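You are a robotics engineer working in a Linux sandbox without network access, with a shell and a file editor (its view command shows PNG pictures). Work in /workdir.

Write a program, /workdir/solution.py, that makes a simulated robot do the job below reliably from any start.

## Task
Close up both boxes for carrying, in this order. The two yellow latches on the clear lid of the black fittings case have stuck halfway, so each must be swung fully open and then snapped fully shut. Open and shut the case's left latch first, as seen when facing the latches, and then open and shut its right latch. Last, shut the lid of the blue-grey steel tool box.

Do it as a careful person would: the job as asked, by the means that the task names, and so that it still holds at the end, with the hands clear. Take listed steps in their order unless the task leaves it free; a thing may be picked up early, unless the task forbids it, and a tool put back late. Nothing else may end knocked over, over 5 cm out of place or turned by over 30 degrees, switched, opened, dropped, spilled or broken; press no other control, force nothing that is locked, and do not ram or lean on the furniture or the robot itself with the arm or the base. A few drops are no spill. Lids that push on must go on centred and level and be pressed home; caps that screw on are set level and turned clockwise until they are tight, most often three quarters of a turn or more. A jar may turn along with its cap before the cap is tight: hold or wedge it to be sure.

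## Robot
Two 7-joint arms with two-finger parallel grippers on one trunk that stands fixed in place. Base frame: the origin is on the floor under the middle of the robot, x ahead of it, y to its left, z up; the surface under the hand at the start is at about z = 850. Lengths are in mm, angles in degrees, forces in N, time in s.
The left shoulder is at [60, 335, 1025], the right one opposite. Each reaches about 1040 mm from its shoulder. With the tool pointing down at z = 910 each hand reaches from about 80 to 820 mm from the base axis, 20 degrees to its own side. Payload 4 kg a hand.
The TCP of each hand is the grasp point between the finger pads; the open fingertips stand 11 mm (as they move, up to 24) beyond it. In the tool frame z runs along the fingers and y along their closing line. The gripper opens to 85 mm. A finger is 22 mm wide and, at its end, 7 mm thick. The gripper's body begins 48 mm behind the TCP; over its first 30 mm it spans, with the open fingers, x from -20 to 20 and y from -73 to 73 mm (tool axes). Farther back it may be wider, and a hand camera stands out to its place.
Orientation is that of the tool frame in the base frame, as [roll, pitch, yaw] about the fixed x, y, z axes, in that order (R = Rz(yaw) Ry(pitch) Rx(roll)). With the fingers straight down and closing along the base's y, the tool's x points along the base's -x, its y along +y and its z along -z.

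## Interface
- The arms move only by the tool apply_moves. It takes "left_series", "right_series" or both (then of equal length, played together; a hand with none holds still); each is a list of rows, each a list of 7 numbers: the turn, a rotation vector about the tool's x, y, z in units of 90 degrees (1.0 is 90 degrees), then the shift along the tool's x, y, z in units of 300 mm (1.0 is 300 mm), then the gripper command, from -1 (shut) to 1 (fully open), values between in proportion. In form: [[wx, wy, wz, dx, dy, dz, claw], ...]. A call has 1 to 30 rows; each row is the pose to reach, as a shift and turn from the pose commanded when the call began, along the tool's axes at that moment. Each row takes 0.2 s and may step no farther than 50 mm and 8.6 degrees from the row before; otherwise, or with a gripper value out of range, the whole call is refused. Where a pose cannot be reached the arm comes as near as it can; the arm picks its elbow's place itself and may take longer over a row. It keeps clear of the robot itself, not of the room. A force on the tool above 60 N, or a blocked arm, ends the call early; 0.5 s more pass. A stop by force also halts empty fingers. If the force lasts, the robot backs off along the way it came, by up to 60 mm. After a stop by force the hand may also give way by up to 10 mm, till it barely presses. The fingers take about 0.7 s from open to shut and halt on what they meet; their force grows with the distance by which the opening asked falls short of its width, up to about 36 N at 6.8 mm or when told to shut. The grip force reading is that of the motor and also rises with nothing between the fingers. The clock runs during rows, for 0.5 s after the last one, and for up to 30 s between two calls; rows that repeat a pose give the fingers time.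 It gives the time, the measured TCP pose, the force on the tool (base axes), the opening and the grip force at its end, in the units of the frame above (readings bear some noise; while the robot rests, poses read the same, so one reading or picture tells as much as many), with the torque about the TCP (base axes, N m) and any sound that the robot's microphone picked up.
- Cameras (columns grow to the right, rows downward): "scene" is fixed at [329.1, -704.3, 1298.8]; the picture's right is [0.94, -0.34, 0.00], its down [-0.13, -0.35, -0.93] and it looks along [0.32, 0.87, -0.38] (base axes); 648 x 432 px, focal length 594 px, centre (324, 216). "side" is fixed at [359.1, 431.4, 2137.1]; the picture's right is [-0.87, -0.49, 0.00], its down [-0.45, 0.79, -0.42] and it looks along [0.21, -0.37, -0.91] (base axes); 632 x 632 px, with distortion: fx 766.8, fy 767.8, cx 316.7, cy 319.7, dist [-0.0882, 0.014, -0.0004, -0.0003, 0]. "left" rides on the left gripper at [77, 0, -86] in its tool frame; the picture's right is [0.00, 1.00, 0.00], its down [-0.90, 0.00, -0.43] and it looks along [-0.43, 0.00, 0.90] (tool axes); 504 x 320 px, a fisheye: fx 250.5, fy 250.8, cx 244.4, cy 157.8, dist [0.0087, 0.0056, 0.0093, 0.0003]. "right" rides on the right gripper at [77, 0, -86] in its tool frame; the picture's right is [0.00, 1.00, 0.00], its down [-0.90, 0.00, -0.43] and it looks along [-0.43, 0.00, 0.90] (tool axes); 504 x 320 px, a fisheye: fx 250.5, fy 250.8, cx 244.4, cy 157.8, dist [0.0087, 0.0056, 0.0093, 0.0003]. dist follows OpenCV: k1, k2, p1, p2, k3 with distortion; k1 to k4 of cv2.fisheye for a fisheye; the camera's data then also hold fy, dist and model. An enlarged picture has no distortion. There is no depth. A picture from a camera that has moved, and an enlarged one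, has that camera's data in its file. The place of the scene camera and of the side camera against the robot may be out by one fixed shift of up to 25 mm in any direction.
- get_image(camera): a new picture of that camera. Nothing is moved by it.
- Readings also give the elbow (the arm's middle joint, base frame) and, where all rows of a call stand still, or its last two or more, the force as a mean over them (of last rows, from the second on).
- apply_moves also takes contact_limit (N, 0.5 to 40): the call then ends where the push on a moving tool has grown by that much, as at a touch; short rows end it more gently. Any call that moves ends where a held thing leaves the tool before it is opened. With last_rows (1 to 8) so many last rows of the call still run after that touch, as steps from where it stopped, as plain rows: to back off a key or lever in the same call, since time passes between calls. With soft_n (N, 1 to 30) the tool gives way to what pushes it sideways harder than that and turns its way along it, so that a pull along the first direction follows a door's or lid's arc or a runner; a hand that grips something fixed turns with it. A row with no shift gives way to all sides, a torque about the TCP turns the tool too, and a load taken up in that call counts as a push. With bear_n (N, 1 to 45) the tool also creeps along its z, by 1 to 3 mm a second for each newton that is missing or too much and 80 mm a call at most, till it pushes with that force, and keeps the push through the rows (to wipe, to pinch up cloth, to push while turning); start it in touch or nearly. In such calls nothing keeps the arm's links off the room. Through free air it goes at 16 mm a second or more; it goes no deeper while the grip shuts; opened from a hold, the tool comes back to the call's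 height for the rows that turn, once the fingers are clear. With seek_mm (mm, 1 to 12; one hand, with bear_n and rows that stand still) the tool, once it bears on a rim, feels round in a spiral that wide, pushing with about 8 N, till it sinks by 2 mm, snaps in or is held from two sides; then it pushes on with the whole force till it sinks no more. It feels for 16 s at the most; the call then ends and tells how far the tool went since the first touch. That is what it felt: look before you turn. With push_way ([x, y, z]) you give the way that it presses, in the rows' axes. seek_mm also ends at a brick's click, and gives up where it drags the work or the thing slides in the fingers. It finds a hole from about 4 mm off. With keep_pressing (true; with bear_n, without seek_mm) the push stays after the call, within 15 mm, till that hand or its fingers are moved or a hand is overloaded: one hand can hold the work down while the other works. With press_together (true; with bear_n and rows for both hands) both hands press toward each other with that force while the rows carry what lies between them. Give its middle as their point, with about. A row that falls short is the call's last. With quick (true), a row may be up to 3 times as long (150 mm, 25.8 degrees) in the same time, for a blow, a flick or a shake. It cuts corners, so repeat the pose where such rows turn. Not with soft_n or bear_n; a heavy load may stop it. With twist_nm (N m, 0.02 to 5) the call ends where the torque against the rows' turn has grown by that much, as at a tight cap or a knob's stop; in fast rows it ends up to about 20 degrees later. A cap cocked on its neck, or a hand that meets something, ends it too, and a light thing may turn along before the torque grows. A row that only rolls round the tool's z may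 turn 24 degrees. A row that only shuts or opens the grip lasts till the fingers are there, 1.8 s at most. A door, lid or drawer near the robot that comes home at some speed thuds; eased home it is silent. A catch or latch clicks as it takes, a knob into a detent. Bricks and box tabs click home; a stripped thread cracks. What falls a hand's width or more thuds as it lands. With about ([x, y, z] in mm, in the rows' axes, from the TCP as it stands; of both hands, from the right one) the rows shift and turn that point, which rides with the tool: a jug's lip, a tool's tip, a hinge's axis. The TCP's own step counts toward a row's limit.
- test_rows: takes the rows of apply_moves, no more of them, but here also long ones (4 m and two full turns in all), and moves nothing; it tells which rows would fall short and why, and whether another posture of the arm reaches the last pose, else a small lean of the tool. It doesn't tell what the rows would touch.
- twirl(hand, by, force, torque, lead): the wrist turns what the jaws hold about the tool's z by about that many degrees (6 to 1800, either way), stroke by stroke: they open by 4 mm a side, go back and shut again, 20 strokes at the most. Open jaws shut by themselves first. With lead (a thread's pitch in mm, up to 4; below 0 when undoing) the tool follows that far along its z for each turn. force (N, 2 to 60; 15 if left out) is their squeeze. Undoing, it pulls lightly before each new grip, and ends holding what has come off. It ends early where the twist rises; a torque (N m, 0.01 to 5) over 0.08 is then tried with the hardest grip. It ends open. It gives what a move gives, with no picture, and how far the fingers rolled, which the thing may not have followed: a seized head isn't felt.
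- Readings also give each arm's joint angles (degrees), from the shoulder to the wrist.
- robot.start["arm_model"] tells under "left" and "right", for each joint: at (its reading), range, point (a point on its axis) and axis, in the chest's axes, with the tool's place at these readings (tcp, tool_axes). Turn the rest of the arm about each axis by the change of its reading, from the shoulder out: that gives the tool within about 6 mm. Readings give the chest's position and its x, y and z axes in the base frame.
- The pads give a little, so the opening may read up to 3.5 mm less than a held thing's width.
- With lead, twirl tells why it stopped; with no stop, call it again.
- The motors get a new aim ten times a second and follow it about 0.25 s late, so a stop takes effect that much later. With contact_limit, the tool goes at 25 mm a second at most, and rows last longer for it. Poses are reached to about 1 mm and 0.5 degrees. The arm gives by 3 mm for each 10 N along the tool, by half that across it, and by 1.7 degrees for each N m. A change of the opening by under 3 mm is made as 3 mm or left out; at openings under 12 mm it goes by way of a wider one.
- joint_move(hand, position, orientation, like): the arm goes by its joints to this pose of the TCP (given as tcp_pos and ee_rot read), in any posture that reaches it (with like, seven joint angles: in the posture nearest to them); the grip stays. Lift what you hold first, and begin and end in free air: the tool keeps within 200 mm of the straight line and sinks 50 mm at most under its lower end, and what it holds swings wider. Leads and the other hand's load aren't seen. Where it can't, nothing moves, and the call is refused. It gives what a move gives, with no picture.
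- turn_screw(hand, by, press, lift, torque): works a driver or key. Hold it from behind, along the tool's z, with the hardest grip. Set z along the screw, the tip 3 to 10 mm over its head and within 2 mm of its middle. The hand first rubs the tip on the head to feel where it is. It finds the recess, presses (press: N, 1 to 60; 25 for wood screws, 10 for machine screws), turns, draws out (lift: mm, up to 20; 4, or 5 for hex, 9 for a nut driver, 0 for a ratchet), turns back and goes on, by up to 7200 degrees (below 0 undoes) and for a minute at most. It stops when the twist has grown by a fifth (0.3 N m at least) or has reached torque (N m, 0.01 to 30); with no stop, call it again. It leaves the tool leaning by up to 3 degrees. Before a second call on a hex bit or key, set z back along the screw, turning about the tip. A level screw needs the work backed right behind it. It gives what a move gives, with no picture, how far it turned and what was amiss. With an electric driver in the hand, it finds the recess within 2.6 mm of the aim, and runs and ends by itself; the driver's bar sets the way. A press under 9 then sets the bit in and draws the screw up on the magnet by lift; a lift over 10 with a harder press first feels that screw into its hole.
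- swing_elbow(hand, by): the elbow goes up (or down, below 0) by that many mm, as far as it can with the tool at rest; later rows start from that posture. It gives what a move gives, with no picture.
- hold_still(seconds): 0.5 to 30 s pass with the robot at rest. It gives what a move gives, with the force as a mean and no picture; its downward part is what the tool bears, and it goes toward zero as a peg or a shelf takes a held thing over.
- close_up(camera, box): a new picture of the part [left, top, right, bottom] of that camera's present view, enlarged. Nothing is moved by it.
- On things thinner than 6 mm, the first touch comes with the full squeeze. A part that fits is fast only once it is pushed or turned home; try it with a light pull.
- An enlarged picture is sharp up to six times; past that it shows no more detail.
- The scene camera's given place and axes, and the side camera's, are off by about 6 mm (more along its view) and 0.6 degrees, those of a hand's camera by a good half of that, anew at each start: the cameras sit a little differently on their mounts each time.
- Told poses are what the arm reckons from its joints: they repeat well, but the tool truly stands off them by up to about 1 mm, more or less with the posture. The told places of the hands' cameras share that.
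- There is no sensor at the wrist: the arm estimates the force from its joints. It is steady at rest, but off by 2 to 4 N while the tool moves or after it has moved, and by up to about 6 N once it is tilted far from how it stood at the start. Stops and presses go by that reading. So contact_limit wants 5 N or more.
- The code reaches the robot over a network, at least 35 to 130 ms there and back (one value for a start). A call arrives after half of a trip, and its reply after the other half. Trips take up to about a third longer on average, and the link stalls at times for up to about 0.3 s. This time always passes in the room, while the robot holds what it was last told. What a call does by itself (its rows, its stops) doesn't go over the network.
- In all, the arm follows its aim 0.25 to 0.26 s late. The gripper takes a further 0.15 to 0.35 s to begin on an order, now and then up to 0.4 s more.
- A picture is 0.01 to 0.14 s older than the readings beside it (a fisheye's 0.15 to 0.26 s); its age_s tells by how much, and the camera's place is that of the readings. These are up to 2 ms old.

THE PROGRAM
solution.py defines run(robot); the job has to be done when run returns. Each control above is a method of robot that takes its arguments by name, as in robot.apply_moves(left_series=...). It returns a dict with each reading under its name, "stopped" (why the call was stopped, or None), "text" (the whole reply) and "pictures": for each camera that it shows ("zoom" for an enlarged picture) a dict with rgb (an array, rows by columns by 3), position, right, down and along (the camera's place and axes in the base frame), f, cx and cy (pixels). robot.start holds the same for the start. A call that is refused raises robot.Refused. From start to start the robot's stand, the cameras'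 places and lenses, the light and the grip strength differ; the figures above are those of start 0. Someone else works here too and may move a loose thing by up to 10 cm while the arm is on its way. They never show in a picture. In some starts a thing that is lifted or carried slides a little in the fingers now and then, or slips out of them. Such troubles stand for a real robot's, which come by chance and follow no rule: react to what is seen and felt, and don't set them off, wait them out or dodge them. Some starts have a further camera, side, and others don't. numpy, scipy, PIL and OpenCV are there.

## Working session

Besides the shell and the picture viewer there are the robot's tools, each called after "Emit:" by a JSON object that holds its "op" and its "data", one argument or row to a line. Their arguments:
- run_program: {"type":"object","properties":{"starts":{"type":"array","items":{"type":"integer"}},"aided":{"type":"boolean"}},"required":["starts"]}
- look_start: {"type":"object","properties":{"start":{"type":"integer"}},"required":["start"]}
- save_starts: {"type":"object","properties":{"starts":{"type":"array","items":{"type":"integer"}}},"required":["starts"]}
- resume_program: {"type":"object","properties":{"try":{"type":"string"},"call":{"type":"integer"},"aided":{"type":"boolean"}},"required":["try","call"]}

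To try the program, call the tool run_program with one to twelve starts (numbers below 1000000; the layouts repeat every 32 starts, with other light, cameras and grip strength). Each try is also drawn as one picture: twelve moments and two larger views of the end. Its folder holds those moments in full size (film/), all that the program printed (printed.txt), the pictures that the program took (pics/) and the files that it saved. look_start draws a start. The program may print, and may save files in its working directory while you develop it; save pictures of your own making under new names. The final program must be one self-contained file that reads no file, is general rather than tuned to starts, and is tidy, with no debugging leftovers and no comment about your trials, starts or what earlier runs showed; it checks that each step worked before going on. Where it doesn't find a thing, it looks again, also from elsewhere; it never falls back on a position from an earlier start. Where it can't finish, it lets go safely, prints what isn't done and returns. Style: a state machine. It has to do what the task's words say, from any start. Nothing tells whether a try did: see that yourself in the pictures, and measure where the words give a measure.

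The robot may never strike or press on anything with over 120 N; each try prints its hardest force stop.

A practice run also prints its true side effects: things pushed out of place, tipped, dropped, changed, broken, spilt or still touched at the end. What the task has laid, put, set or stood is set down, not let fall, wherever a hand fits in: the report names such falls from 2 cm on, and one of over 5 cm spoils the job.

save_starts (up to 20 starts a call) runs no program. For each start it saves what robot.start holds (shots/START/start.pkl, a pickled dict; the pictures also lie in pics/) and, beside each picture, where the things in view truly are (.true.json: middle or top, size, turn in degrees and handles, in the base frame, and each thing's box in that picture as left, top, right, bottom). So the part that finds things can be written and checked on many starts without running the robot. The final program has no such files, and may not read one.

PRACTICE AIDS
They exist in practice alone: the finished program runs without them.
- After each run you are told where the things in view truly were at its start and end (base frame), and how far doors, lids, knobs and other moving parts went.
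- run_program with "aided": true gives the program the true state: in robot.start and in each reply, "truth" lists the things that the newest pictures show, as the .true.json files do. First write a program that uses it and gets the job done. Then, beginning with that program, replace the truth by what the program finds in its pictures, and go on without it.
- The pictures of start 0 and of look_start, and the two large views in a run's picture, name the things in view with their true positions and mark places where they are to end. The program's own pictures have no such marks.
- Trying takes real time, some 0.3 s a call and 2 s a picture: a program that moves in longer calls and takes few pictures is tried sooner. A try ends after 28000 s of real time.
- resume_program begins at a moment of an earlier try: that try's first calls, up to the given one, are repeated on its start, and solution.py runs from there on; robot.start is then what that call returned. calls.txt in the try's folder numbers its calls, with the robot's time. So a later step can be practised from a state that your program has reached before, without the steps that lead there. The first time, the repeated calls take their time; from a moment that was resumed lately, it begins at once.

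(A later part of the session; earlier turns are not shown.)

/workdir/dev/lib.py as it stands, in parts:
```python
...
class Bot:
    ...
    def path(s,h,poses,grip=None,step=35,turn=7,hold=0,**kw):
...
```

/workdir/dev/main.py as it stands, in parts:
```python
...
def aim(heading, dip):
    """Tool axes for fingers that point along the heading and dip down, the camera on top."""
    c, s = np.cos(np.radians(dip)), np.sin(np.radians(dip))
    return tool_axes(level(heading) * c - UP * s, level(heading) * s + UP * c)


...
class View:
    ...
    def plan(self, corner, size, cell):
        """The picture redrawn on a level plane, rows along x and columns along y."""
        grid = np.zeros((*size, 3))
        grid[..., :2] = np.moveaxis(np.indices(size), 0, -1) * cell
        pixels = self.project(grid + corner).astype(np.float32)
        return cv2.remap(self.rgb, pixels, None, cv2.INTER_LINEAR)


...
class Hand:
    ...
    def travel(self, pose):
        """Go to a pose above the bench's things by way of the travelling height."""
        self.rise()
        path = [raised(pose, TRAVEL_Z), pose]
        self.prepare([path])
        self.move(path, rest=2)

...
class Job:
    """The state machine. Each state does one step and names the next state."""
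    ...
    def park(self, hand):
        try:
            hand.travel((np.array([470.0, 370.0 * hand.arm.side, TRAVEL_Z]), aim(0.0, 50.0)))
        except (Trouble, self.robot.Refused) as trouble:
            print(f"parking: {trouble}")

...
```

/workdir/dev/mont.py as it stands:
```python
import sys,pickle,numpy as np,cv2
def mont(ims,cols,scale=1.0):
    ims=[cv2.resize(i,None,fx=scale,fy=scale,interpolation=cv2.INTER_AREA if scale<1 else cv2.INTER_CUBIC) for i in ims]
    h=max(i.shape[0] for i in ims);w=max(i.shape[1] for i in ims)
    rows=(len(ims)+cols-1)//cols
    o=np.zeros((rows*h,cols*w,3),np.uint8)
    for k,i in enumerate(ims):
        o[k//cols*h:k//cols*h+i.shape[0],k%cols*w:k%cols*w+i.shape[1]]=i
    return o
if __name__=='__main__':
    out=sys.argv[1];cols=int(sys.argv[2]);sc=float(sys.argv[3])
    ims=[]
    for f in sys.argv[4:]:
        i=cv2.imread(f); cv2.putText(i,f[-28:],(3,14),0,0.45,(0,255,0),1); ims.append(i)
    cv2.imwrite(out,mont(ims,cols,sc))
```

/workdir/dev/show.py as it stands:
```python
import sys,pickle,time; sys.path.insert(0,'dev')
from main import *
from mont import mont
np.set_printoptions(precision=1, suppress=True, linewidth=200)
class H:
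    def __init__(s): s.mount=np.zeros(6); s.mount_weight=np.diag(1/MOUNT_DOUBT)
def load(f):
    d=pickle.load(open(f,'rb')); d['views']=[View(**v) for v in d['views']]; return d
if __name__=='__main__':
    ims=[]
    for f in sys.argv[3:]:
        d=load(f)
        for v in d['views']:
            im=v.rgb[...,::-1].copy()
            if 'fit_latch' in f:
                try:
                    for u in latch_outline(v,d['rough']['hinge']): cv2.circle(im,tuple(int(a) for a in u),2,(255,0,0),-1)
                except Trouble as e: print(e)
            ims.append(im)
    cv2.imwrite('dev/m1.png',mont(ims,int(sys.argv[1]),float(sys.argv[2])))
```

```bash
cd /workdir; cat runs/011_start6/printed.txt | head -120; ls runs/011_start4 runs/011_start4/film
```

```text
clear_hands left t 0
     posture left [ 470.  370. 1200.] [-82. -22. -42. 102. -43.  65.  46.]
find_case left t 15.5
     posture right [ 470. -220. 1200.] [ 64. -13.  27. 101.  33.  59. -45.]
go_to_latch left t 24.8
measure_latch left t 29.9
   truth [650.0, -48.0, 925.0] 40.0 -10.4
open_latch left t 38.5
     push t50 [612.4 -40.  914.5] off [-0.5  1.2  0.4] F [3.7 3.2 0.3] w 40.2
     push t54 [615.7 -41.5 944.9] off [-0.5  0.3 -0.7] F [ 2.1  0.8 -0.7] w 40.2
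measure_latch left t 56.8
   truth [649.0, -49.0, 925.0] 79.8 -10.4
shut_latch left t 67.6
     push t80 [617.  -41.8 919.5] off [-4.1  2.1  3.3] F [-6.1  0.1  5.3] w 0.0
     push t81 [617.5 -41.7 919.3] off [-4.8  2.4  4.7] F [-6.8  0.3  6.2] w 0.0
     push t82 [619.2 -41.4 919. ] off [-4.3  2.9  6. ] F [-6.7  0.3  8.2] w 0.0
     push t82 [620.2 -41.1 918.9] off [-4.5  3.4  7.5] F [-8.  -0.1  9.7] w 0.0
     push t83 [620.8 -41.2 918.7] off [-5.   3.5  8.9] F [-9.2  0.  11.9] w 0.0
     push t84 [622.5 -40.7 918.7] off [-4.5  4.3 10.5] F [-9.3  0.5 13.2] w 0.0
     push t85 [623.7 -40.5 918.5] off [-4.5  4.7 11.9] F [-9.2  0.6 15.4] w 0.0
     push t86 [624.6 -40.5 918.3] off [-4.8  4.9 13.3] F [-10.4  -0.1  18.1] w 0.0
     push t86 [628.2 -39.8 918.5] off [-2.4  5.8 15.1] F [-6.8  1.2 17.7] w 0.0
measure_latch left t 88.2
   truth [660.0, -47.0, 925.0] 7.4 -12.1
shut_latch left t 98.0
     push t113 [628.4 -39.7 919.1] off [-3.9  1.4  2.9] F [-6.4  0.2  5.1] w 0.0
     push t114 [628.6 -39.7 918.9] off [-4.8  1.6  4.3] F [-8.   0.4  7.7] w 0.0
     push t115 [631.7 -39.  919.2] off [-2.9  2.6  6.2] F [-5.5  1.5  8.3] w 0.0
     push t116 [631.9 -39.  919. ] off [-3.9  2.8  7.6] F [-8.2  0.5 11.1] w 0.0
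     push t116 [632.  -39.1 918.9] off [-5.   3.   9.1] F [-9.5  0.8 12.5] w 0.0
     push t117 [635.4 -38.9 918.6] off [-2.7  3.4 10.4] F [-7.3  1.1 13. ] w 0.0
     push t118 [635.6 -38.9 918.5] off [-3.7  3.7 11.9] F [-9.7  0.5 14.5] w 0.0
     push t119 [635.8 -39.  918.4] off [-4.7  3.8 13.4] F [-11.9   0.4  17.1] w 0.0
     push t120 [638.9 -38.5 918.4] off [-2.8  4.6 15. ] F [-7.9  1.  16.1] w 0.0
measure_latch left t 121.4
   truth [671.0, -46.0, 925.0] 7.4 -13.3
shut_latch left t 131.0
     push t146 [639.1 -38.1 919. ] off [-4.3  1.4  2.8] F [-5.4 -1.1  7. ] w 0.0
     push t146 [639.6 -37.9 919.1] off [-5.   1.8  4.5] F [-6.7 -0.5  8.5] w 0.0
     push t147 [642.6 -37.4 919. ] off [-3.1  2.6  6. ] F [-5.4 -0.2 10.4] w 0.0
     push t148 [642.6 -37.4 918.9] off [-4.3  2.9  7.5] F [-5.5  0.3 11.1] w 0.0
     push t149 [642.9 -37.4 918.7] off [-5.2  3.2  8.9] F [-9.  -0.7 14. ] w 0.0
     push t149 [646.  -36.8 918.5] off [-3.2  4.  10.3] F [-5.4  0.2 13.9] w 0.0
     push t150 [646.1 -36.9 918.4] off [-4.3  4.2 11.8] F [-6.3  0.2 16. ] w 0.0
     push t151 [646.3 -36.9 918.2] off [-5.3  4.5 13.2] F [-9.7 -0.5 17.8] w 0.0
     push t152 [650.  -36.3 918.4] off [-2.7  5.4 15. ] F [-6.9  0.1 20.4] w 0.0
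measure_latch left t 153.7
   truth [681.0, -44.0, 925.0] 7.5 -15.0
shut_latch left t 163.3
     push t178 [649.6 -35.1 918.6] off [-5.2  1.9  4. ] F [-4.9  1.   6.4] w 0.0
     push t179 [650.8 -35.  918.3] off [-5.1  2.3  5.3] F [-7.3  0.8  9. ] w 0.0
     push t180 [651.6 -34.6 918.2] off [-5.5  3.   6.8] F [-8.   0.7 11. ] w 0.0
     push t181 [654.1 -34.4 918.2] off [-4.1  3.5  8.4] F [-6.7  1.  12.7] w 0.0
     push t181 [654.1 -34.4 918.2] off [-5.3  3.8 10. ] F [-7.   1.1 13.3] w 0.0
   [apply_moves 182.2]  | click
     push t182 [656.8 -34.8 916. ] off [-3.8  3.7  9.4] F [-5.6  1.8 14.1] w 0.0
measure_latch left t 184.0
   truth [687.0, -44.0, 925.0] -0.0 -15.7
find_case right t 193.4
     posture right [ 470. -220. 1200.] [ 64. -13.  27. 101.  33.  59. -45.]
go_to_latch right t 203.5
measure_latch right t 209.9
   truth [658.0, -342.0, 925.0] 39.2 4.6
open_latch right t 221.2
     push t233 [ 618.9 -343.3  915.3] off [-0.9  1.   0.7] F [0.9 2.6 0.8] w 40.2
     push t237 [ 624.3 -343.5  945.7] off [ 0.3  1.2 -0.3] F [ 1.   7.  -2.7] w 40.2
measure_latch right t 241.5
   truth [658.0, -342.0, 925.0] 80.0 4.6
shut_latch right t 252.6
     push t265 [ 627.  -344.9  918.9] off [-2.7 -0.6  2.7] F [-4.9  0.4  6.6] w 0.0
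     push t266 [ 627.2 -344.8  918.5] off [-3.7 -0.6  3.9] F [-8.5  0.9  9.3] w 0.0
     push t267 [ 627.9 -345.   918.4] off [-4.2 -0.9  5.4] F [-9.5  0.6 11.3] w 0.0
     push t268 [ 631.4 -345.9  918.1] off [-1.9 -1.9  6.7] F [-7.3 -0.3 12.4] w 0.0
   [apply_moves 268.5]  | click
     push t268 [ 632.7 -345.3  916. ] off [-1.8 -1.4  6.2] F [-4.8 -1.  10.3] w 0.0
measure_latch right t 270.2
   truth [663.0, -343.0, 925.0] -0.0 5.7
find_box lid t 280.2
     posture right [ 470. -370. 1200.] [ -82.  -22.  -42.  102.  138.  -65. -134.]
     posture left [ 500.  180. 1200.] [ 14.  -7. -18. 103.  31.  45. -47.]
measure_box lid t 298.9
   truth [777.0, 281.0, 917.0] 105.0 1.7
lower_lid lid t 312.7
     posture left [ 684.1  382.2 1200. ] [-54.  35. -33.  91. -83.  61.  36.]
     push t329 [ 684.5  382.4 1011.9] off [ 0.4  0.2 -0.1] F [-1.5  8.6  1.4] w 30.4
     push t333 [ 724.8  345.2 1008.3] off [ 0.6  0.5 -0.3] F [-2.4  6.8  0.7] w 30.4
     push t334 [ 724.   344.5 1009.5] off [0.5 0.3 0.6] F [-2.3  6.9  0.7] w 30.4
     push t335 [ 724.   344.6 1008.4] off [0.3 0.2 0.3] F [-2.2  7.   0.7] w 30.4
     push t337 [ 724.   344.4 1009.1] off [0.3 0.  1. ] F [-2.3  7.   2.9] w 8.2
     push t345 [729.  186.7 962.5] off [0.  1.6 0.1] F [-4.5  7.2 -3.9] w 8.2
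     push t354 [729.  183.4 956.6] off [-0.1  3.4  7.9] F [-7.3  9.   5.7] w 8.2
measure_box lid t 358.1
   truth [777.0, 281.0, 917.0] -0.0 1.7
     posture left [ 470.  370. 1200.] [-82. -22. -42. 102. -43.  65.  46.]
Both latches were swung open and snapped shut, and the tool box's lid is shut.
runs/011_start4:
D01_pair.pkl
D02_fit_latch.pkl
D03_latch_is_there.pkl
D04_fit_latch.pkl
D05_latch_is_there.pkl
D06_fit_latch.pkl
D07_pair.pkl
D08_fit_latch.pkl
D09_latch_is_there.pkl
D10_fit_latch.pkl
D11_latch_is_there.pkl
D12_fit_latch.pkl
D13_findbox.pkl
D14_fit_tool_box.pkl
D15_box_is_there.pkl
D16_fit_tool_box.pkl
calls.txt
film
film.png
pics
printed.txt
solution.py

runs/011_start4/film:
00_0s.png
01_21s.png
02_45s.png
03_63s.png
04_80s.png
05_98s.png
06_111s.png
07_133s.png
08_160s.png
09_190s.png
10_227s.png
11_261s.png
```

View /workdir/runs/011_start4/film.png

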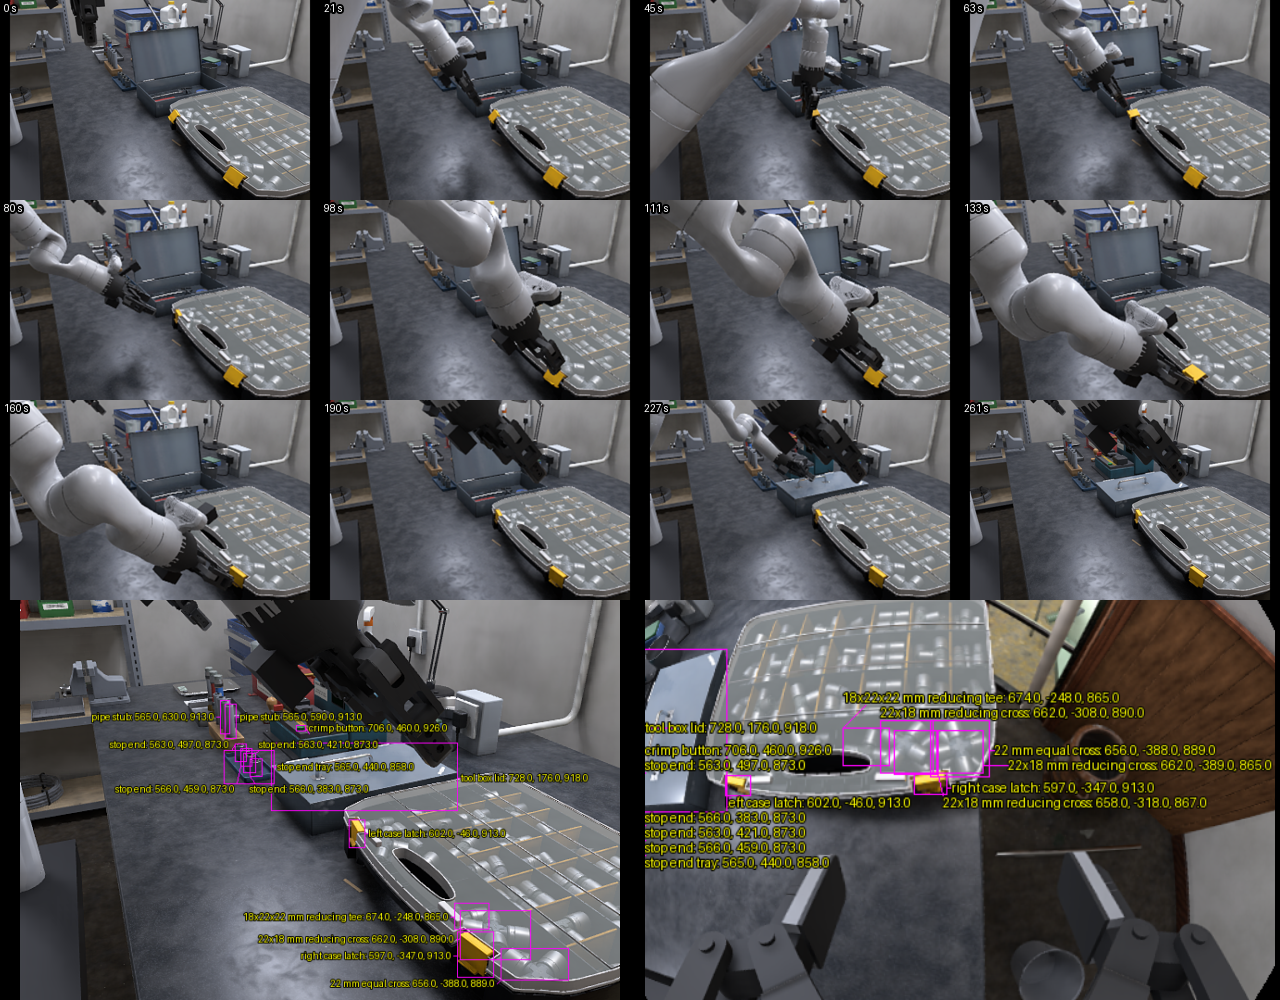

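```bash
cd /workdir; python3 - <<'E'
import pickle,glob,numpy as np
np.set_printoptions(precision=1,suppress=True,linewidth=200)
for r in ('011_start4','011_start7','011_start1'):
    print('=====',r)
    last={}
    for f in sorted(glob.glob(f'runs/{r}/D*.pkl')):
        d=pickle.load(open(f,'rb'))
        for n,t in d['truth'].items():
            if 'tee' in n:
                s=(tuple(np.round(t.get('middle',t.get('top')))),t.get('turn'))
                if last.get(n)!=s: print(f[-22:],n,np.array(s[0]),s[1]); last[n]=s
d=pickle.load(open('runs/011_start4/D02_fit_latch.pkl','rb'))
for n,t in list(d['truth'].items())[:30]: print(n,t)
E
```

```text
===== 011_start4AttributeError: 'NoneType' object has no attribute 'rint'

The above exception was the direct cause of the following exception:

Traceback (most recent call last):
  File "<stdin>", line 10, in <module>
TypeError: loop of ufunc does not support argument 0 of type NoneType which has no callable rint method
```

```bash
cd /workdir; ls runs/011_start4/pics | head -80; sed -n 1,60p runs/011_start4/calls.txt | cut -c1-200
```

```text
000_left.json
000_left.png
000_right.json
000_right.png
000_scene.json
000_scene.png
000_side.json
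000_side.png
007_right.json
007_right.png
011_zoom.json
011_zoom.png
013_zoom.json
013_zoom.png
016_zoom.json
016_zoom.png
018_zoom.json
018_zoom.png
022_zoom.json
022_zoom.png
031_zoom.json
031_zoom.png
033_zoom.json
033_zoom.png
036_zoom.json
036_zoom.png
038_zoom.json
038_zoom.png
042_zoom.json
042_zoom.png
060_zoom.json
060_zoom.png
062_zoom.json
062_zoom.png
065_zoom.json
065_zoom.png
067_zoom.json
067_zoom.png
071_right.json
071_right.png
075_zoom.json
075_zoom.png
078_zoom.json
078_zoom.png
080_zoom.json
080_zoom.png
082_zoom.json
082_zoom.png
087_zoom.json
087_zoom.png
098_zoom.json
098_zoom.png
100_zoom.json
100_zoom.png
102_zoom.json
102_zoom.png
105_zoom.json
105_zoom.png
109_zoom.json
109_zoom.png
121_zoom.json
121_zoom.png
123_zoom.json
123_zoom.png
125_zoom.json
125_zoom.png
127_zoom.json
127_zoom.png
134_left.json
134_left.png
138_zoom.json
138_zoom.png
140_zoom.json
140_zoom.png
142_zoom.json
142_zoom.png
147_left.json
147_left.png
162_zoom.json
162_zoom.png
1 1.3 s apply_moves
2 7.7 s apply_moves
3 14.1 s apply_moves
4 16.1 s apply_moves
5 16.1 s get_image
6 20.9 s apply_moves
7 22.7 s apply_moves
8 22.7 s close_up
9 25.3 s apply_moves
10 25.4 s close_up
11 27.7 s apply_moves
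12 27.8 s close_up
13 30.2 s apply_moves
14 30.3 s close_up
15 32.5 s apply_moves
16 35.9 s apply_moves
17 36.0 s close_up
18 38.2 s apply_moves
19 40.5 s apply_moves
20 44.7 s apply_moves
21 46.9 s apply_moves
22 48.2 s apply_moves
23 51.0 s apply_moves
24 51.1 s close_up
25 53.8 s apply_moves
26 53.8 s close_up
27 56.2 s apply_moves
28 56.2 s close_up
29 58.6 s apply_moves
30 58.6 s close_up
31 61.0 s apply_moves
32 62.8 s apply_moves
33 62.8 s close_up
34 67.8 s apply_moves
35 68.5 s apply_moves
36 69.3 s apply_moves
37 70.0 s apply_moves
38 70.9 s apply_moves
39 71.6 s apply_moves
40 72.4 s apply_moves
41 73.1 s apply_moves
42 73.9 s apply_moves
43 74.6 s apply_moves
44 75.3 s apply_moves
45 76.1 s apply_moves
46 77.8 s apply_moves
47 79.7 s apply_moves
48 79.8 s close_up
49 82.5 s apply_moves
50 82.6 s close_up
51 85.0 s apply_moves
52 85.0 s close_up
53 87.4 s apply_moves
54 87.4 s close_up
55 89.2 s apply_moves
56 92.1 s apply_moves
57 92.1 s get_image
58 97.7 s apply_moves
59 100.6 s apply_moves
60 100.7 s close_up
```

```bash
cd /workdir; python3 - <<'E'
import pickle,glob,numpy as np
np.set_printoptions(precision=1,suppress=True,linewidth=200)
d=pickle.load(open('runs/011_start4/D02_fit_latch.pkl','rb'))
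for n,t in list(d['truth'].items())[:6]: print(n,t)
for r in ('011_start4','011_start7','011_start1'):
    print('=====',r)
    last={}
    for f in sorted(glob.glob(f'runs/{r}/D*.pkl')):
        d=pickle.load(open(f,'rb'))
        for n,t in d['truth'].items():
            if 'tee' in n:
                s=str({k:v for k,v in t.items() if k not in('name','box','size','boxes')})
                if last.get(n)!=s: print(f.split('/')[-1][:3],n,s[:110]); last[n]=s
E
```

```text
left case latch {'name': 'left case latch', 'centre': [588.0, -46.0, 919.0], 'handles': [[574.0, -43.0, 911.0]], 'moves': 'turns', 'axis': [0.18, 0.98, 0.0], 'pivot': [600.0, -48.0, 925.0], 'now': 40.0, 'shut_open': [0.0, 80.0]}
right case latch {'name': 'right case latch', 'centre': [586.0, -350.0, 919.0], 'handles': [[572.0, -352.0, 911.0]], 'moves': 'turns', 'axis': [-0.17, 0.99, 0.0], 'pivot': [598.0, -347.0, 925.0], 'now': 40.0, 'shut_open': [0.0, 80.0]}
tool box lid {'name': 'tool box lid', 'centre': [724.0, 310.0, 1018.0], 'handles': [[686.0, 335.0, 1008.0]], 'moves': 'turns', 'axis': [-1.0, -0.03, 0.0], 'pivot': [727.0, 281.0, 917.0], 'now': 105.0, 'shut_open': [0.0, 105.0]}
stop end {'name': 'stop end', 'centre': [563.0, 497.0, 873.0], 'size': [26.0, 26.0, 38.0], 'yaw': -90.0, 'tilt': 0, 'foot_top_z': [854.0, 891.0]}
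stop end tray {'name': 'stop end tray', 'centre': [565.0, 440.0, 858.0], 'size': [170.0, 75.0, 16.0], 'yaw': -88.0, 'tilt': 0, 'foot_top_z': [850.0, 866.0]}
22x18 mm reducing cross {'name': '22x18 mm reducing cross', 'centre': [653.0, -319.0, 868.0], 'size': [81.0, 82.0, 26.0], 'yaw': -52.0, 'tilt': 3, 'foot_top_z': [852.0, 883.0]}
===== 011_start4
D01 22x15x22 mm reducing tee {'centre': [639.0, -68.0, 893.0], 'yaw': -128.0, 'tilt': 12, 'foot_top_z': [872.0, 914.0]}
D01 18x22x22 mm reducing tee {'centre': [669.0, -248.0, 865.0], 'yaw': -103.0, 'tilt': 3, 'foot_top_z': [850.0, 881.0]}
D02 22x15x22 mm reducing tee {'centre': [667.0, -136.0, 884.0], 'yaw': -69.0, 'tilt': 10, 'foot_top_z': [864.0, 904.0]}
D02 22 mm equal tee {'centre': [647.0, -37.0, 871.0], 'yaw': -88.0, 'tilt': 20, 'foot_top_z': [843.0, 899.0]}
D02 22x18x22 mm reducing tee {'centre': [658.0, 0.0, 889.0], 'yaw': -169.0, 'tilt': 12, 'foot_top_z': [868.0, 910.0]}
D02 15x18x22 mm reducing tee {'centre': [647.0, -91.0, 866.0], 'yaw': 96.0, 'tilt': 10, 'foot_top_z': [848.0, 883.0]}
D02 22x15x18 mm reducing tee {'centre': [681.0, -62.0, 878.0], 'yaw': -90.0, 'tilt': 90, 'foot_top_z': [852.0, 904.0]}
D02 15x22x15 mm reducing tee {'centre': [671.0, -144.0, 864.0], 'yaw': -93.0, 'tilt': 175, 'foot_top_z': [847.0, 881.0]}
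D02 18x22x18 mm reducing tee {'centre': [745.0, -50.0, 892.0], 'yaw': -179.0, 'tilt': 24, 'foot_top_z': [869.0, 915.0]}
D02 15x22x18 mm reducing tee {'centre': [743.0, -71.0, 876.0], 'yaw': 176.0, 'tilt': 144, 'foot_top_z': [845.0, 907.0]}
D04 22x15x22 mm reducing tee {'centre': [667.0, -135.0, 884.0], 'yaw': -69.0, 'tilt': 10, 'foot_top_z': [864.0, 904.0]}
D04 15x22x15 mm reducing tee {'centre': [671.0, -144.0, 864.0], 'yaw': -92.0, 'tilt': 175, 'foot_top_z': [847.0, 881.0]}
D04 18x22x18 mm reducing tee {'centre': [745.0, -50.0, 892.0], 'yaw': -179.0, 'tilt': 24, 'foot_top_z': [868.0, 915.0]}
D04 15x22x18 mm reducing tee {'centre': [743.0, -71.0, 876.0], 'yaw': 176.0, 'tilt': 145, 'foot_top_z': [845.0, 906.0]}
D06 22x15x22 mm reducing tee {'centre': [673.0, -135.0, 884.0], 'yaw': -69.0, 'tilt': 11, 'foot_top_z': [863.0, 905.0]}
D06 22 mm equal tee {'centre': [654.0, -36.0, 871.0], 'yaw': -89.0, 'tilt': 19, 'foot_top_z': [844.0, 898.0]}
D06 22x18x22 mm reducing tee {'centre': [666.0, 1.0, 888.0], 'yaw': -170.0, 'tilt': 12, 'foot_top_z': [866.0, 910.0]}
D06 15x18x22 mm reducing tee {'centre': [654.0, -90.0, 866.0], 'yaw': 95.0, 'tilt': 10, 'foot_top_z': [848.0, 883.0]}
D06 22x15x18 mm reducing tee {'centre': [688.0, -61.0, 878.0], 'yaw': -91.0, 'tilt': 90, 'foot_top_z': [852.0, 904.0]}
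D06 15x22x15 mm reducing tee {'centre': [677.0, -143.0, 864.0], 'yaw': -94.0, 'tilt': 175, 'foot_top_z': [847.0, 881.0]}
D06 18x22x18 mm reducing tee {'centre': [751.0, -50.0, 892.0], 'yaw': 180.0, 'tilt': 23, 'foot_top_z': [868.0, 915.0]}
D06 15x22x18 mm reducing tee {'centre': [750.0, -71.0, 875.0], 'yaw': 175.0, 'tilt': 144, 'foot_top_z': [845.0, 906.0]}
D07 22x15x22 mm reducing tee {'centre': [646.0, -67.0, 893.0], 'yaw': -129.0, 'tilt': 11, 'foot_top_z': [872.0, 913.0]}
D07 18x22x22 mm reducing tee {'centre': [673.0, -247.0, 865.0], 'yaw': -104.0, 'tilt': 3, 'foot_top_z': [850.0, 881.0]}
D08 22x15x22 mm reducing tee {'centre': [673.0, -135.0, 884.0], 'yaw': -69.0, 'tilt': 11, 'foot_top_z': [863.0, 905.0]}
D08 22 mm equal tee {'centre': [744.0, -349.0, 869.0], 'yaw': 179.0, 'tilt': 167, 'foot_top_z': [847.0, 892.0]}
D08 22x22x15 mm reducing tee {'centre': [746.0, -342.0, 891.0], 'yaw': 178.0, 'tilt': 8, 'foot_top_z': [873.0, 909.0]}
D10 22x15x22 mm reducing tee {'centre': [672.0, -135.0, 884.0], 'yaw': -69.0, 'tilt': 11, 'foot_top_z': [863.0, 906.0]}
D10 22 mm equal tee {'centre': [744.0, -349.0, 869.0], 'yaw': 179.0, 'tilt': 168, 'foot_top_z': [847.0, 891.0]}
D10 22x22x15 mm reducing tee {'centre': [746.0, -342.0, 891.0], 'yaw': 179.0, 'tilt': 8, 'foot_top_z': [873.0, 909.0]}
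D12 22x15x22 mm reducing tee {'centre': [673.0, -135.0, 884.0], 'yaw': -69.0, 'tilt': 12, 'foot_top_z': [862.0, 906.0]}
D12 18x22x22 mm reducing tee {'centre': [674.0, -248.0, 865.0], 'yaw': -103.0, 'tilt': 3, 'foot_top_z': [850.0, 881.0]}
D12 22 mm equal tee {'centre': [745.0, -348.0, 865.0], 'yaw': -180.0, 'tilt': 180, 'foot_top_z': [852.0, 878.0]}
D12 22x22x15 mm reducing tee {'centre': [746.0, -345.0, 888.0], 'yaw': 180.0, 'tilt': 2, 'foot_top_z': [874.0, 902.0]}
D13 22x18x22 mm reducing tee {'centre': [668.0, 1.0, 876.0], 'yaw': -173.0, 'tilt': 32, 'foot_top_z': [846.0, 906.0]}
D13 steel tool box {'centre': [730.0, 179.0, 883.0], 'yaw': -88.0, 'tilt': 0, 'foot_top_z': [850.0, 916.0]}
D14 22x15x22 mm reducing tee {'centre': [653.0, -73.0, 890.0], 'yaw': -129.0, 'tilt': 11, 'foot_top_z': [868.0, 911.0]}
D14 22 mm equal tee {'centre': [655.0, -39.0, 870.0], 'yaw': -89.0, 'tilt': 16, 'foot_top_z': [845.0, 895.0]}
D14 22x15x18 mm reducing tee {'centre': [689.0, -62.0, 878.0], 'yaw': -88.0, 'tilt': 90, 'foot_top_z': [852.0, 904.0]}
===== 011_start7
D01 22x15x22 mm reducing tee {'centre': [589.0, -68.0, 893.0], 'yaw': -128.0, 'tilt': 12, 'foot_top_z': [872.0, 914.0]}
D01 18x22x22 mm reducing tee {'centre': [619.0, -248.0, 865.0], 'yaw': -103.0, 'tilt': 3, 'foot_top_z': [850.0, 881.0]}
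D02 22x15x22 mm reducing tee {'centre': [617.0, -135.0, 884.0], 'yaw': -69.0, 'tilt': 10, 'foot_top_z': [864.0, 904.0]}
D02 22 mm equal tee {'centre': [597.0, -37.0, 871.0], 'yaw': -88.0, 'tilt': 20, 'foot_top_z': [843.0, 899.0]}
D02 22x18x22 mm reducing tee {'centre': [608.0, 0.0, 889.0], 'yaw': -169.0, 'tilt': 12, 'foot_top_z': [868.0, 910.0]}
D02 15x18x22 mm reducing tee {'centre': [597.0, -91.0, 866.0], 'yaw': 96.0, 'tilt': 10, 'foot_top_z': [848.0, 883.0]}
D02 22x15x18 mm reducing tee {'centre': [631.0, -62.0, 878.0], 'yaw': -90.0, 'tilt': 90, 'foot_top_z': [852.0, 904.0]}
D02 15x22x15 mm reducing tee {'centre': [621.0, -144.0, 864.0], 'yaw': -93.0, 'tilt': 175, 'foot_top_z': [847.0, 881.0]}
D02 18x22x18 mm reducing tee {'centre': [695.0, -49.0, 892.0], 'yaw': -179.0, 'tilt': 24, 'foot_top_z': [869.0, 915.0]}
D02 15x22x18 mm reducing tee {'centre': [693.0, -71.0, 876.0], 'yaw': 176.0, 'tilt': 144, 'foot_top_z': [845.0, 907.0]}
D04 22x18x22 mm reducing tee {'centre': [609.0, 1.0, 889.0], 'yaw': -169.0, 'tilt': 12, 'foot_top_z': [868.0, 910.0]}
D04 15x18x22 mm reducing tee {'centre': [598.0, -91.0, 866.0], 'yaw': 96.0, 'tilt': 10, 'foot_top_z': [848.0, 883.0]}
D04 22x15x18 mm reducing tee {'centre': [631.0, -61.0, 878.0], 'yaw': -90.0, 'tilt': 90, 'foot_top_z': [852.0, 904.0]}
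D04 18x22x18 mm reducing tee {'centre': [695.0, -49.0, 892.0], 'yaw': -180.0, 'tilt': 24, 'foot_top_z': [868.0, 915.0]}
D04 15x22x18 mm reducing tee {'centre': [693.0, -70.0, 876.0], 'yaw': 176.0, 'tilt': 145, 'foot_top_z': [845.0, 906.0]}
D06 22x15x22 mm reducing tee {'centre': [621.0, -135.0, 884.0], 'yaw': -69.0, 'tilt': 11, 'foot_top_z': [864.0, 905.0]}
D06 22 mm equal tee {'centre': [602.0, -36.0, 871.0], 'yaw': -89.0, 'tilt': 19, 'foot_top_z': [843.0, 898.0]}
D06 22x18x22 mm reducing tee {'centre': [613.0, 1.0, 888.0], 'yaw': -170.0, 'tilt': 12, 'foot_top_z': [867.0, 910.0]}
D06 15x18x22 mm reducing tee {'centre': [602.0, -90.0, 866.0], 'yaw': 95.0, 'tilt': 10, 'foot_top_z': [848.0, 883.0]}
D06 22x15x18 mm reducing tee {'centre': [636.0, -61.0, 878.0], 'yaw': -90.0, 'tilt': 90, 'foot_top_z': [852.0, 904.0]}
D06 15x22x15 mm reducing tee {'centre': [625.0, -143.0, 864.0], 'yaw': -93.0, 'tilt': 175, 'foot_top_z': [847.0, 881.0]}
D06 18x22x18 mm reducing tee {'centre': [699.0, -50.0, 892.0], 'yaw': 180.0, 'tilt': 23, 'foot_top_z': [868.0, 915.0]}
D06 15x22x18 mm reducing tee {'centre': [698.0, -71.0, 875.0], 'yaw': 176.0, 'tilt': 145, 'foot_top_z': [845.0, 906.0]}
D07 22x15x22 mm reducing tee {'centre': [594.0, -67.0, 893.0], 'yaw': -129.0, 'tilt': 11, 'foot_top_z': [872.0, 913.0]}
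D07 18x22x22 mm reducing tee {'centre': [622.0, -247.0, 865.0], 'yaw': -103.0, 'tilt': 3, 'foot_top_z': [850.0, 881.0]}
D08 22x15x22 mm reducing tee {'centre': [621.0, -135.0, 884.0], 'yaw': -69.0, 'tilt': 11, 'foot_top_z': [864.0, 905.0]}
D08 22 mm equal tee {'centre': [693.0, -349.0, 869.0], 'yaw': 180.0, 'tilt': 167, 'foot_top_z': [847.0, 892.0]}
D08 22x22x15 mm reducing tee {'centre': [695.0, -341.0, 891.0], 'yaw': 179.0, 'tilt': 8, 'foot_top_z': [873.0, 909.0]}
D10 22x15x22 mm reducing tee {'centre': [621.0, -135.0, 884.0], 'yaw': -69.0, 'tilt': 11, 'foot_top_z': [863.0, 905.0]}
D10 22 mm equal tee {'centre': [693.0, -349.0, 869.0], 'yaw': 180.0, 'tilt': 168, 'foot_top_z': [847.0, 891.0]}
D12 22x15x22 mm reducing tee {'centre': [623.0, -135.0, 884.0], 'yaw': -68.0, 'tilt': 11, 'foot_top_z': [862.0, 906.0]}
D12 18x22x22 mm reducing tee {'centre': [625.0, -247.0, 865.0], 'yaw': -103.0, 'tilt': 3, 'foot_top_z': [850.0, 881.0]}
D12 22 mm equal tee {'centre': [699.0, -347.0, 865.0], 'yaw': -180.0, 'tilt': 180, 'foot_top_z': [852.0, 878.0]}
D12 22x22x15 mm reducing tee {'centre': [699.0, -342.0, 888.0], 'yaw': -178.0, 'tilt': 1, 'foot_top_z': [874.0, 901.0]}
D13 22x18x22 mm reducing tee {'centre': [617.0, 1.0, 876.0], 'yaw': -173.0, 'tilt': 32, 'foot_top_z': [846.0, 906.0]}
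D13 steel tool box {'centre': [680.0, 180.0, 883.0], 'yaw': -88.0, 'tilt': 0, 'foot_top_z': [850.0, 916.0]}
D14 22x15x22 mm reducing tee {'centre': [603.0, -73.0, 889.0], 'yaw': -129.0, 'tilt': 11, 'foot_top_z': [868.0, 911.0]}
D14 22 mm equal tee {'centre': [604.0, -39.0, 870.0], 'yaw': -89.0, 'tilt': 15, 'foot_top_z': [846.0, 894.0]}
D16 22 mm equal tee {'centre': [699.0, -347.0, 865.0], 'yaw': -180.0, 'tilt': 180, 'foot_top_z': [852.0, 878.0]}
D16 steel tool box {'centre': [680.0, 179.0, 883.0], 'yaw': -88.0, 'tilt': 0, 'foot_top_z': [850.0, 916.0]}
===== 011_start1
D01 22x15x22 mm reducing tee {'centre': [717.0, -136.0, 884.0], 'yaw': -69.0, 'tilt': 10, 'foot_top_z': [864.0, 904.0]}
D01 18x22x22 mm reducing tee {'centre': [719.0, -248.0, 865.0], 'yaw': -103.0, 'tilt': 3, 'foot_top_z': [850.0, 881.0]}
D02 22 mm equal tee {'centre': [697.0, -37.0, 871.0], 'yaw': -88.0, 'tilt': 20, 'foot_top_z': [843.0, 899.0]}
D02 22x18x22 mm reducing tee {'centre': [708.0, 0.0, 889.0], 'yaw': -169.0, 'tilt': 12, 'foot_top_z': [868.0, 910.0]}
D02 15x18x22 mm reducing tee {'centre': [697.0, -91.0, 866.0], 'yaw': 96.0, 'tilt': 10, 'foot_top_z': [848.0, 883.0]}
D02 22x15x18 mm reducing tee {'centre': [731.0, -62.0, 878.0], 'yaw': -90.0, 'tilt': 90, 'foot_top_z': [852.0, 904.0]}
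D02 15x22x15 mm reducing tee {'centre': [721.0, -144.0, 864.0], 'yaw': -93.0, 'tilt': 175, 'foot_top_z': [847.0, 881.0]}
D02 18x22x18 mm reducing tee {'centre': [795.0, -50.0, 892.0], 'yaw': -179.0, 'tilt': 24, 'foot_top_z': [869.0, 915.0]}
D02 15x22x18 mm reducing tee {'centre': [793.0, -71.0, 876.0], 'yaw': 176.0, 'tilt': 144, 'foot_top_z': [845.0, 907.0]}
D04 22x15x22 mm reducing tee {'centre': [717.0, -135.0, 884.0], 'yaw': -69.0, 'tilt': 10, 'foot_top_z': [864.0, 905.0]}
D04 15x18x22 mm reducing tee {'centre': [697.0, -91.0, 865.0], 'yaw': 96.0, 'tilt': 9, 'foot_top_z': [848.0, 883.0]}
D04 18x22x18 mm reducing tee {'centre': [794.0, -49.0, 892.0], 'yaw': -179.0, 'tilt': 24, 'foot_top_z': [868.0, 915.0]}
D04 15x22x18 mm reducing tee {'centre': [793.0, -71.0, 876.0], 'yaw': 176.0, 'tilt': 145, 'foot_top_z': [845.0, 906.0]}
D06 22x15x22 mm reducing tee {'centre': [717.0, -135.0, 884.0], 'yaw': -69.0, 'tilt': 11, 'foot_top_z': [864.0, 905.0]}
D06 22x18x22 mm reducing tee {'centre': [709.0, 0.0, 889.0], 'yaw': -169.0, 'tilt': 12, 'foot_top_z': [867.0, 910.0]}
D06 15x18x22 mm reducing tee {'centre': [698.0, -91.0, 865.0], 'yaw': 95.0, 'tilt': 9, 'foot_top_z': [848.0, 883.0]}
D06 22x15x18 mm reducing tee {'centre': [732.0, -62.0, 878.0], 'yaw': -90.0, 'tilt': 90, 'foot_top_z': [852.0, 904.0]}
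D06 15x22x15 mm reducing tee {'centre': [722.0, -144.0, 864.0], 'yaw': -93.0, 'tilt': 175, 'foot_top_z': [847.0, 881.0]}
D06 18x22x18 mm reducing tee {'centre': [795.0, -50.0, 892.0], 'yaw': -179.0, 'tilt': 24, 'foot_top_z': [868.0, 915.0]}
D07 18x22x22 mm reducing tee {'centre': [720.0, -248.0, 865.0], 'yaw': -103.0, 'tilt': 3, 'foot_top_z': [850.0, 881.0]}
D08 22 mm equal tee {'centre': [792.0, -349.0, 869.0], 'yaw': -180.0, 'tilt': 167, 'foot_top_z': [847.0, 892.0]}
D08 22x22x15 mm reducing tee {'centre': [794.0, -341.0, 891.0], 'yaw': 179.0, 'tilt': 8, 'foot_top_z': [873.0, 909.0]}
D10 22x15x22 mm reducing tee {'centre': [717.0, -135.0, 884.0], 'yaw': -69.0, 'tilt': 11, 'foot_top_z': [863.0, 905.0]}
D10 18x22x22 mm reducing tee {'centre': [718.0, -248.0, 865.0], 'yaw': -103.0, 'tilt': 3, 'foot_top_z': [850.0, 881.0]}
D10 22 mm equal tee {'centre': [790.0, -349.0, 869.0], 'yaw': 180.0, 'tilt': 168, 'foot_top_z': [847.0, 891.0]}
D10 22x22x15 mm reducing tee {'centre': [792.0, -341.0, 891.0], 'yaw': 179.0, 'tilt': 8, 'foot_top_z': [873.0, 909.0]}
D12 18x22x22 mm reducing tee {'centre': [719.0, -248.0, 865.0], 'yaw': -103.0, 'tilt': 3, 'foot_top_z': [850.0, 881.0]}
D12 22 mm equal tee {'centre': [791.0, -348.0, 869.0], 'yaw': -180.0, 'tilt': 168, 'foot_top_z': [847.0, 891.0]}
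D12 22x22x15 mm reducing tee {'centre': [793.0, -341.0, 891.0], 'yaw': 179.0, 'tilt': 8, 'foot_top_z': [873.0, 909.0]}
D13 22x15x22 mm reducing tee {'centre': [690.0, -68.0, 893.0], 'yaw': -128.0, 'tilt': 11, 'foot_top_z': [872.0, 913.0]}
D13 22x18x22 mm reducing tee {'centre': [709.0, 1.0, 888.0], 'yaw': -170.0, 'tilt': 12, 'foot_top_z': [867.0, 910.0]}
D13 steel tool box {'centre': [780.0, 179.0, 883.0], 'yaw': -88.0, 'tilt': 0, 'foot_top_z': [850.0, 916.0]}
D14 22 mm equal tee {'centre': [697.0, -37.0, 871.0], 'yaw': -89.0, 'tilt': 19, 'foot_top_z': [844.0, 898.0]}
D14 22x15x18 mm reducing tee {'centre': [731.0, -61.0, 878.0], 'yaw': -90.0, 'tilt': 90, 'foot_top_z': [852.0, 904.0]}
```

```bash
cd /workdir; cat > dev/x1.py <<'E'

def _things(o):
    return {(t['name'],round(t['centre'][1]/40)):t for t in o.get('truth',[]) if 'yaw' in t}
def run(robot):
    j=Job(robot); h=j.hands['right']; j.park(j.hands['left'])
    h.travel((np.array([600.,-100,1200]),aim(0,65)))
    first=None
    for k in range(6):
        o=robot.get_image(camera='right'); T=_things(o)
        if first is None: first=T; print(len(T),[ (n[0][-12:],t['centre']) for n,t in T.items()])
        print(o['t'],[(n[0],np.subtract(t['centre'],first[n]['centre']).tolist(),t['yaw']-first[n]['yaw'],t['tilt']-first[n]['tilt']) for n,t in T.items() if n in first and (np.abs(np.subtract(t['centre'],first[n]['centre'])).max()>1 or abs(t['tilt']-first[n]['tilt'])>1)])
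        for _ in range(4): robot.hold_still(seconds=30)
E
cat dev/main.py dev/x1.py > solution.py
```

```text
(no output)
```

Emit:
{"op": "run_program", "data": {
  "starts": [4],
  "aided": true
}}

```text
start 4: the program crashed; ended at 14 s after 4 calls; force stops 0; side effects: none; picture: runs/012_start4/film.png
truly, at the start (base frame, mm): left case latch middle [588.0, -46.0, 919.0], turned to 40.0 degrees (shut 0.0, open 80.0); right case latch middle [586.0, -350.0, 919.0], turned to 40.0 degrees (shut 0.0, open 80.0); tool box lid middle [724.0, 310.0, 1018.0], turned to 105.0 degrees (shut 0.0, open 105.0); 22x15x22 mm reducing tee middle [639.0, -68.0, 893.0], turned -128.0 degrees; 22x18x22 mm reducing tee middle [658.0, 0.0, 889.0], turned -169.0 degrees; cardboard strip middle [574.0, -92.0, 851.0], turned -77.0 degrees; 22 mm equal tee middle [647.0, -37.0, 871.0], turned -88.0 degrees; marker pen middle [680.0, 109.0, 863.0], turned 2.0 degrees; 22x15x18 mm reducing tee middle [681.0, -62.0, 878.0], turned -90.0 degrees; pliers middle [686.0, 157.0, 862.0], turned 2.0 degrees; 15x18x22 mm reducing tee middle [647.0, -91.0, 866.0], turned 96.0 degrees
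truly, at the end (base frame, mm): left case latch middle [588.0, -46.0, 919.0], turned to 40.0 degrees (shut 0.0, open 80.0); right case latch middle [586.0, -350.0, 919.0], turned to 40.0 degrees (shut 0.0, open 80.0); tool box lid middle [724.0, 310.0, 1018.0], turned to 105.0 degrees (shut 0.0, open 105.0); 22x15x22 mm reducing tee middle [639.0, -68.0, 893.0], turned -128.0 degrees; 22x15x22 mm reducing tee middle [667.0, -136.0, 884.0], turned -69.0 degrees; 22x15x18 mm reducing tee middle [681.0, -62.0, 878.0], turned -90.0 degrees; 22x18x22 mm reducing tee middle [658.0, 0.0, 889.0], turned -169.0 degrees; 22 mm equal tee middle [647.0, -37.0, 871.0], turned -88.0 degrees; 15x18x22 mm reducing tee middle [647.0, -91.0, 866.0], turned 96.0 degrees; case lid middle [775.0, -200.0, 926.0], turned to -0.0 degrees (shut 0.0, open 186.0); 22 mm equal tee middle [745.0, -134.0, 888.0], turned -158.0 degrees; 18x22x18 mm reducing tee middle [745.0, -50.0, 892.0], turned -179.0 degrees; 15x22x15 mm reducing tee middle [671.0, -144.0, 864.0], turned -93.0 degrees; stop end middle [566.0, 383.0, 873.0], turned 30.0 degrees; 22x15 mm reducing elbow middle [725.0, -191.0, 885.0], turned 1.0 degrees; case divider middle [742.0, -95.0, 880.0], turned -90.0 degrees
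truly, parts that move: left case latch turns from 0 (shut) to 80 (open) degrees: 40 at the start, 40 to 40 on the way, 40 at the end; right case latch turns from 0 (shut) to 80 (open) degrees: 40 at the start, 40 to 40 on the way, 40 at the end; tool box lid turns from 0 (shut) to 105 (open) degrees: 105 at the start, 105 to 105 on the way, 105 at the end; crimp button slides from 0 (shut) to 3 (open) mm: -0 at the start, -0 to -0 on the way, -0 at the end; crimper power switch turns from 0 (shut) to 60 (open) degrees: 0 at the start, 0 to 0 on the way, 0 at the end; left crimper jaw slides from 0 (shut) to 15 (open) mm: 0 at the start, 0 to 0 on the way, 0 at the end; case lid turns from 0 (shut) to 186 (open) degrees: -0 at the start, -0 to -0 on the way, -0 at the end
12 [('reducing tee', [639.0, -68.0, 893.0]), ('reducing tee', [667.0, -136.0, 884.0]), ('reducing tee', [681.0, -62.0, 878.0]), ('reducing tee', [658.0, 0.0, 889.0]), ('mm equal tee', [647.0, -37.0, 871.0]), ('reducing tee', [647.0, -91.0, 866.0]), ('mm equal tee', [745.0, -134.0, 888.0]), ('reducing tee', [745.0, -50.0, 892.0]), ('reducing tee', [671.0, -144.0, 864.0]), ('stop end', [566.0, 383.0, 873.0]), ('ducing elbow', [725.0, -191.0, 885.0]), ('case divider', [742.0, -95.0, 880.0])]
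Traceback (most recent call last):
  File "solution.py", line 939, in run
    print(o['t'],[(n[0],np.subtract(t['centre'],first[n]['centre']).tolist(),t['yaw']-first[n]['yaw'],t['tilt']-first[n]['tilt']) for n,t in T.items() if n in first and (np.abs(np.subtract(t['centre'],first[n]['centre'])).max()>1 or abs(t['tilt']-first[n]['tilt'])>1)])
          ~^^^^^
KeyError: 't'
```

```bash
cd /workdir; sed -i "s/print(o\['t'\],/print(k*120,/" dev/x1.py; cat dev/main.py dev/x1.py > solution.py
```

```text
(no output)
```

Emit:
{"op": "run_program", "data": {
  "starts": [4],
  "aided": true
}}

```text
start 4: the program ran to its end; ended at 748 s after 33 calls; force stops 0; side effects: none; picture: runs/013_start4/film.png
truly, at the start (base frame, mm): left case latch middle [588.0, -46.0, 919.0], turned to 40.0 degrees (shut 0.0, open 80.0); right case latch middle [586.0, -350.0, 919.0], turned to 40.0 degrees (shut 0.0, open 80.0); tool box lid middle [724.0, 310.0, 1018.0], turned to 105.0 degrees (shut 0.0, open 105.0); 22x15x22 mm reducing tee middle [639.0, -68.0, 893.0], turned -128.0 degrees; 22x18x22 mm reducing tee middle [658.0, 0.0, 889.0], turned -169.0 degrees; cardboard strip middle [574.0, -92.0, 851.0], turned -77.0 degrees; 22 mm equal tee middle [647.0, -37.0, 871.0], turned -88.0 degrees; marker pen middle [680.0, 109.0, 863.0], turned 2.0 degrees; 22x15x18 mm reducing tee middle [681.0, -62.0, 878.0], turned -90.0 degrees; pliers middle [686.0, 157.0, 862.0], turned 2.0 degrees; 15x18x22 mm reducing tee middle [647.0, -91.0, 866.0], turned 96.0 degrees
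truly, at the end (base frame, mm): left case latch middle [588.0, -46.0, 919.0], turned to 40.0 degrees (shut 0.0, open 80.0); right case latch middle [586.0, -350.0, 919.0], turned to 40.0 degrees (shut 0.0, open 80.0); tool box lid middle [724.0, 310.0, 1018.0], turned to 105.0 degrees (shut 0.0, open 105.0); 22x15x22 mm reducing tee middle [639.0, -68.0, 893.0], turned -128.0 degrees; 22x15x22 mm reducing tee middle [667.0, -136.0, 884.0], turned -69.0 degrees; 22x15x18 mm reducing tee middle [681.0, -62.0, 878.0], turned -90.0 degrees; 22x18x22 mm reducing tee middle [658.0, 0.0, 889.0], turned -169.0 degrees; 22 mm equal tee middle [647.0, -37.0, 871.0], turned -88.0 degrees; 15x18x22 mm reducing tee middle [647.0, -91.0, 866.0], turned 96.0 degrees; case lid middle [775.0, -200.0, 926.0], turned to -0.0 degrees (shut 0.0, open 186.0); 22 mm equal tee middle [745.0, -134.0, 888.0], turned -158.0 degrees; 18x22x18 mm reducing tee middle [745.0, -50.0, 892.0], turned -179.0 degrees; 15x22x15 mm reducing tee middle [671.0, -144.0, 864.0], turned -93.0 degrees; stop end middle [566.0, 383.0, 873.0], turned 30.0 degrees; 22x15 mm reducing elbow middle [725.0, -191.0, 885.0], turned 1.0 degrees; case divider middle [742.0, -95.0, 880.0], turned -90.0 degrees
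truly, parts that move: left case latch turns from 0 (shut) to 80 (open) degrees: 40 at the start, 40 to 40 on the way, 40 at the end; right case latch turns from 0 (shut) to 80 (open) degrees: 40 at the start, 40 to 40 on the way, 40 at the end; tool box lid turns from 0 (shut) to 105 (open) degrees: 105 at the start, 105 to 105 on the way, 105 at the end; crimp button slides from 0 (shut) to 3 (open) mm: -0 at the start, -0 to -0 on the way, -0 at the end; crimper power switch turns from 0 (shut) to 60 (open) degrees: 0 at the start, 0 to 0 on the way, 0 at the end; left crimper jaw slides from 0 (shut) to 15 (open) mm: 0 at the start, 0 to 0 on the way, 0 at the end; case lid turns from 0 (shut) to 186 (open) degrees: -0 at the start, -0 to -0 on the way, -0 at the end
12 [('reducing tee', [639.0, -68.0, 893.0]), ('reducing tee', [667.0, -136.0, 884.0]), ('reducing tee', [681.0, -62.0, 878.0]), ('reducing tee', [658.0, 0.0, 889.0]), ('mm equal tee', [647.0, -37.0, 871.0]), ('reducing tee', [647.0, -91.0, 866.0]), ('mm equal tee', [745.0, -134.0, 888.0]), ('reducing tee', [745.0, -50.0, 892.0]), ('reducing tee', [671.0, -144.0, 864.0]), ('stop end', [566.0, 383.0, 873.0]), ('ducing elbow', [725.0, -191.0, 885.0]), ('case divider', [742.0, -95.0, 880.0])]
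0 []
120 []
240 []
360 []
480 []
600 []
```

```bash
cd /workdir; python3 - <<'E'
import sys; sys.path.insert(0,'dev')
from show import *
d=load('runs/011_start1/D01_pair.pkl'); v=d['views'][0]
im=v.plan(np.array([580.,-480,930]),(420,600),1.0)[::-1,::-1,::-1].copy()
for p in ((780,-48),(780,-248),(650,-48),(648,-347)):
    cv2.circle(im,(int(599-(p[1]+480)),int(419-(p[0]-580))),6,(0,0,255),2)
cv2.imwrite('dev/m1.png',np.vstack([cv2.resize(im,None,fx=1.68,fy=1.68)[:, :1008],cv2.resize(v.rgb[...,::-1],None,fx=2,fy=2)]))
E
```

```text
(no output)
```

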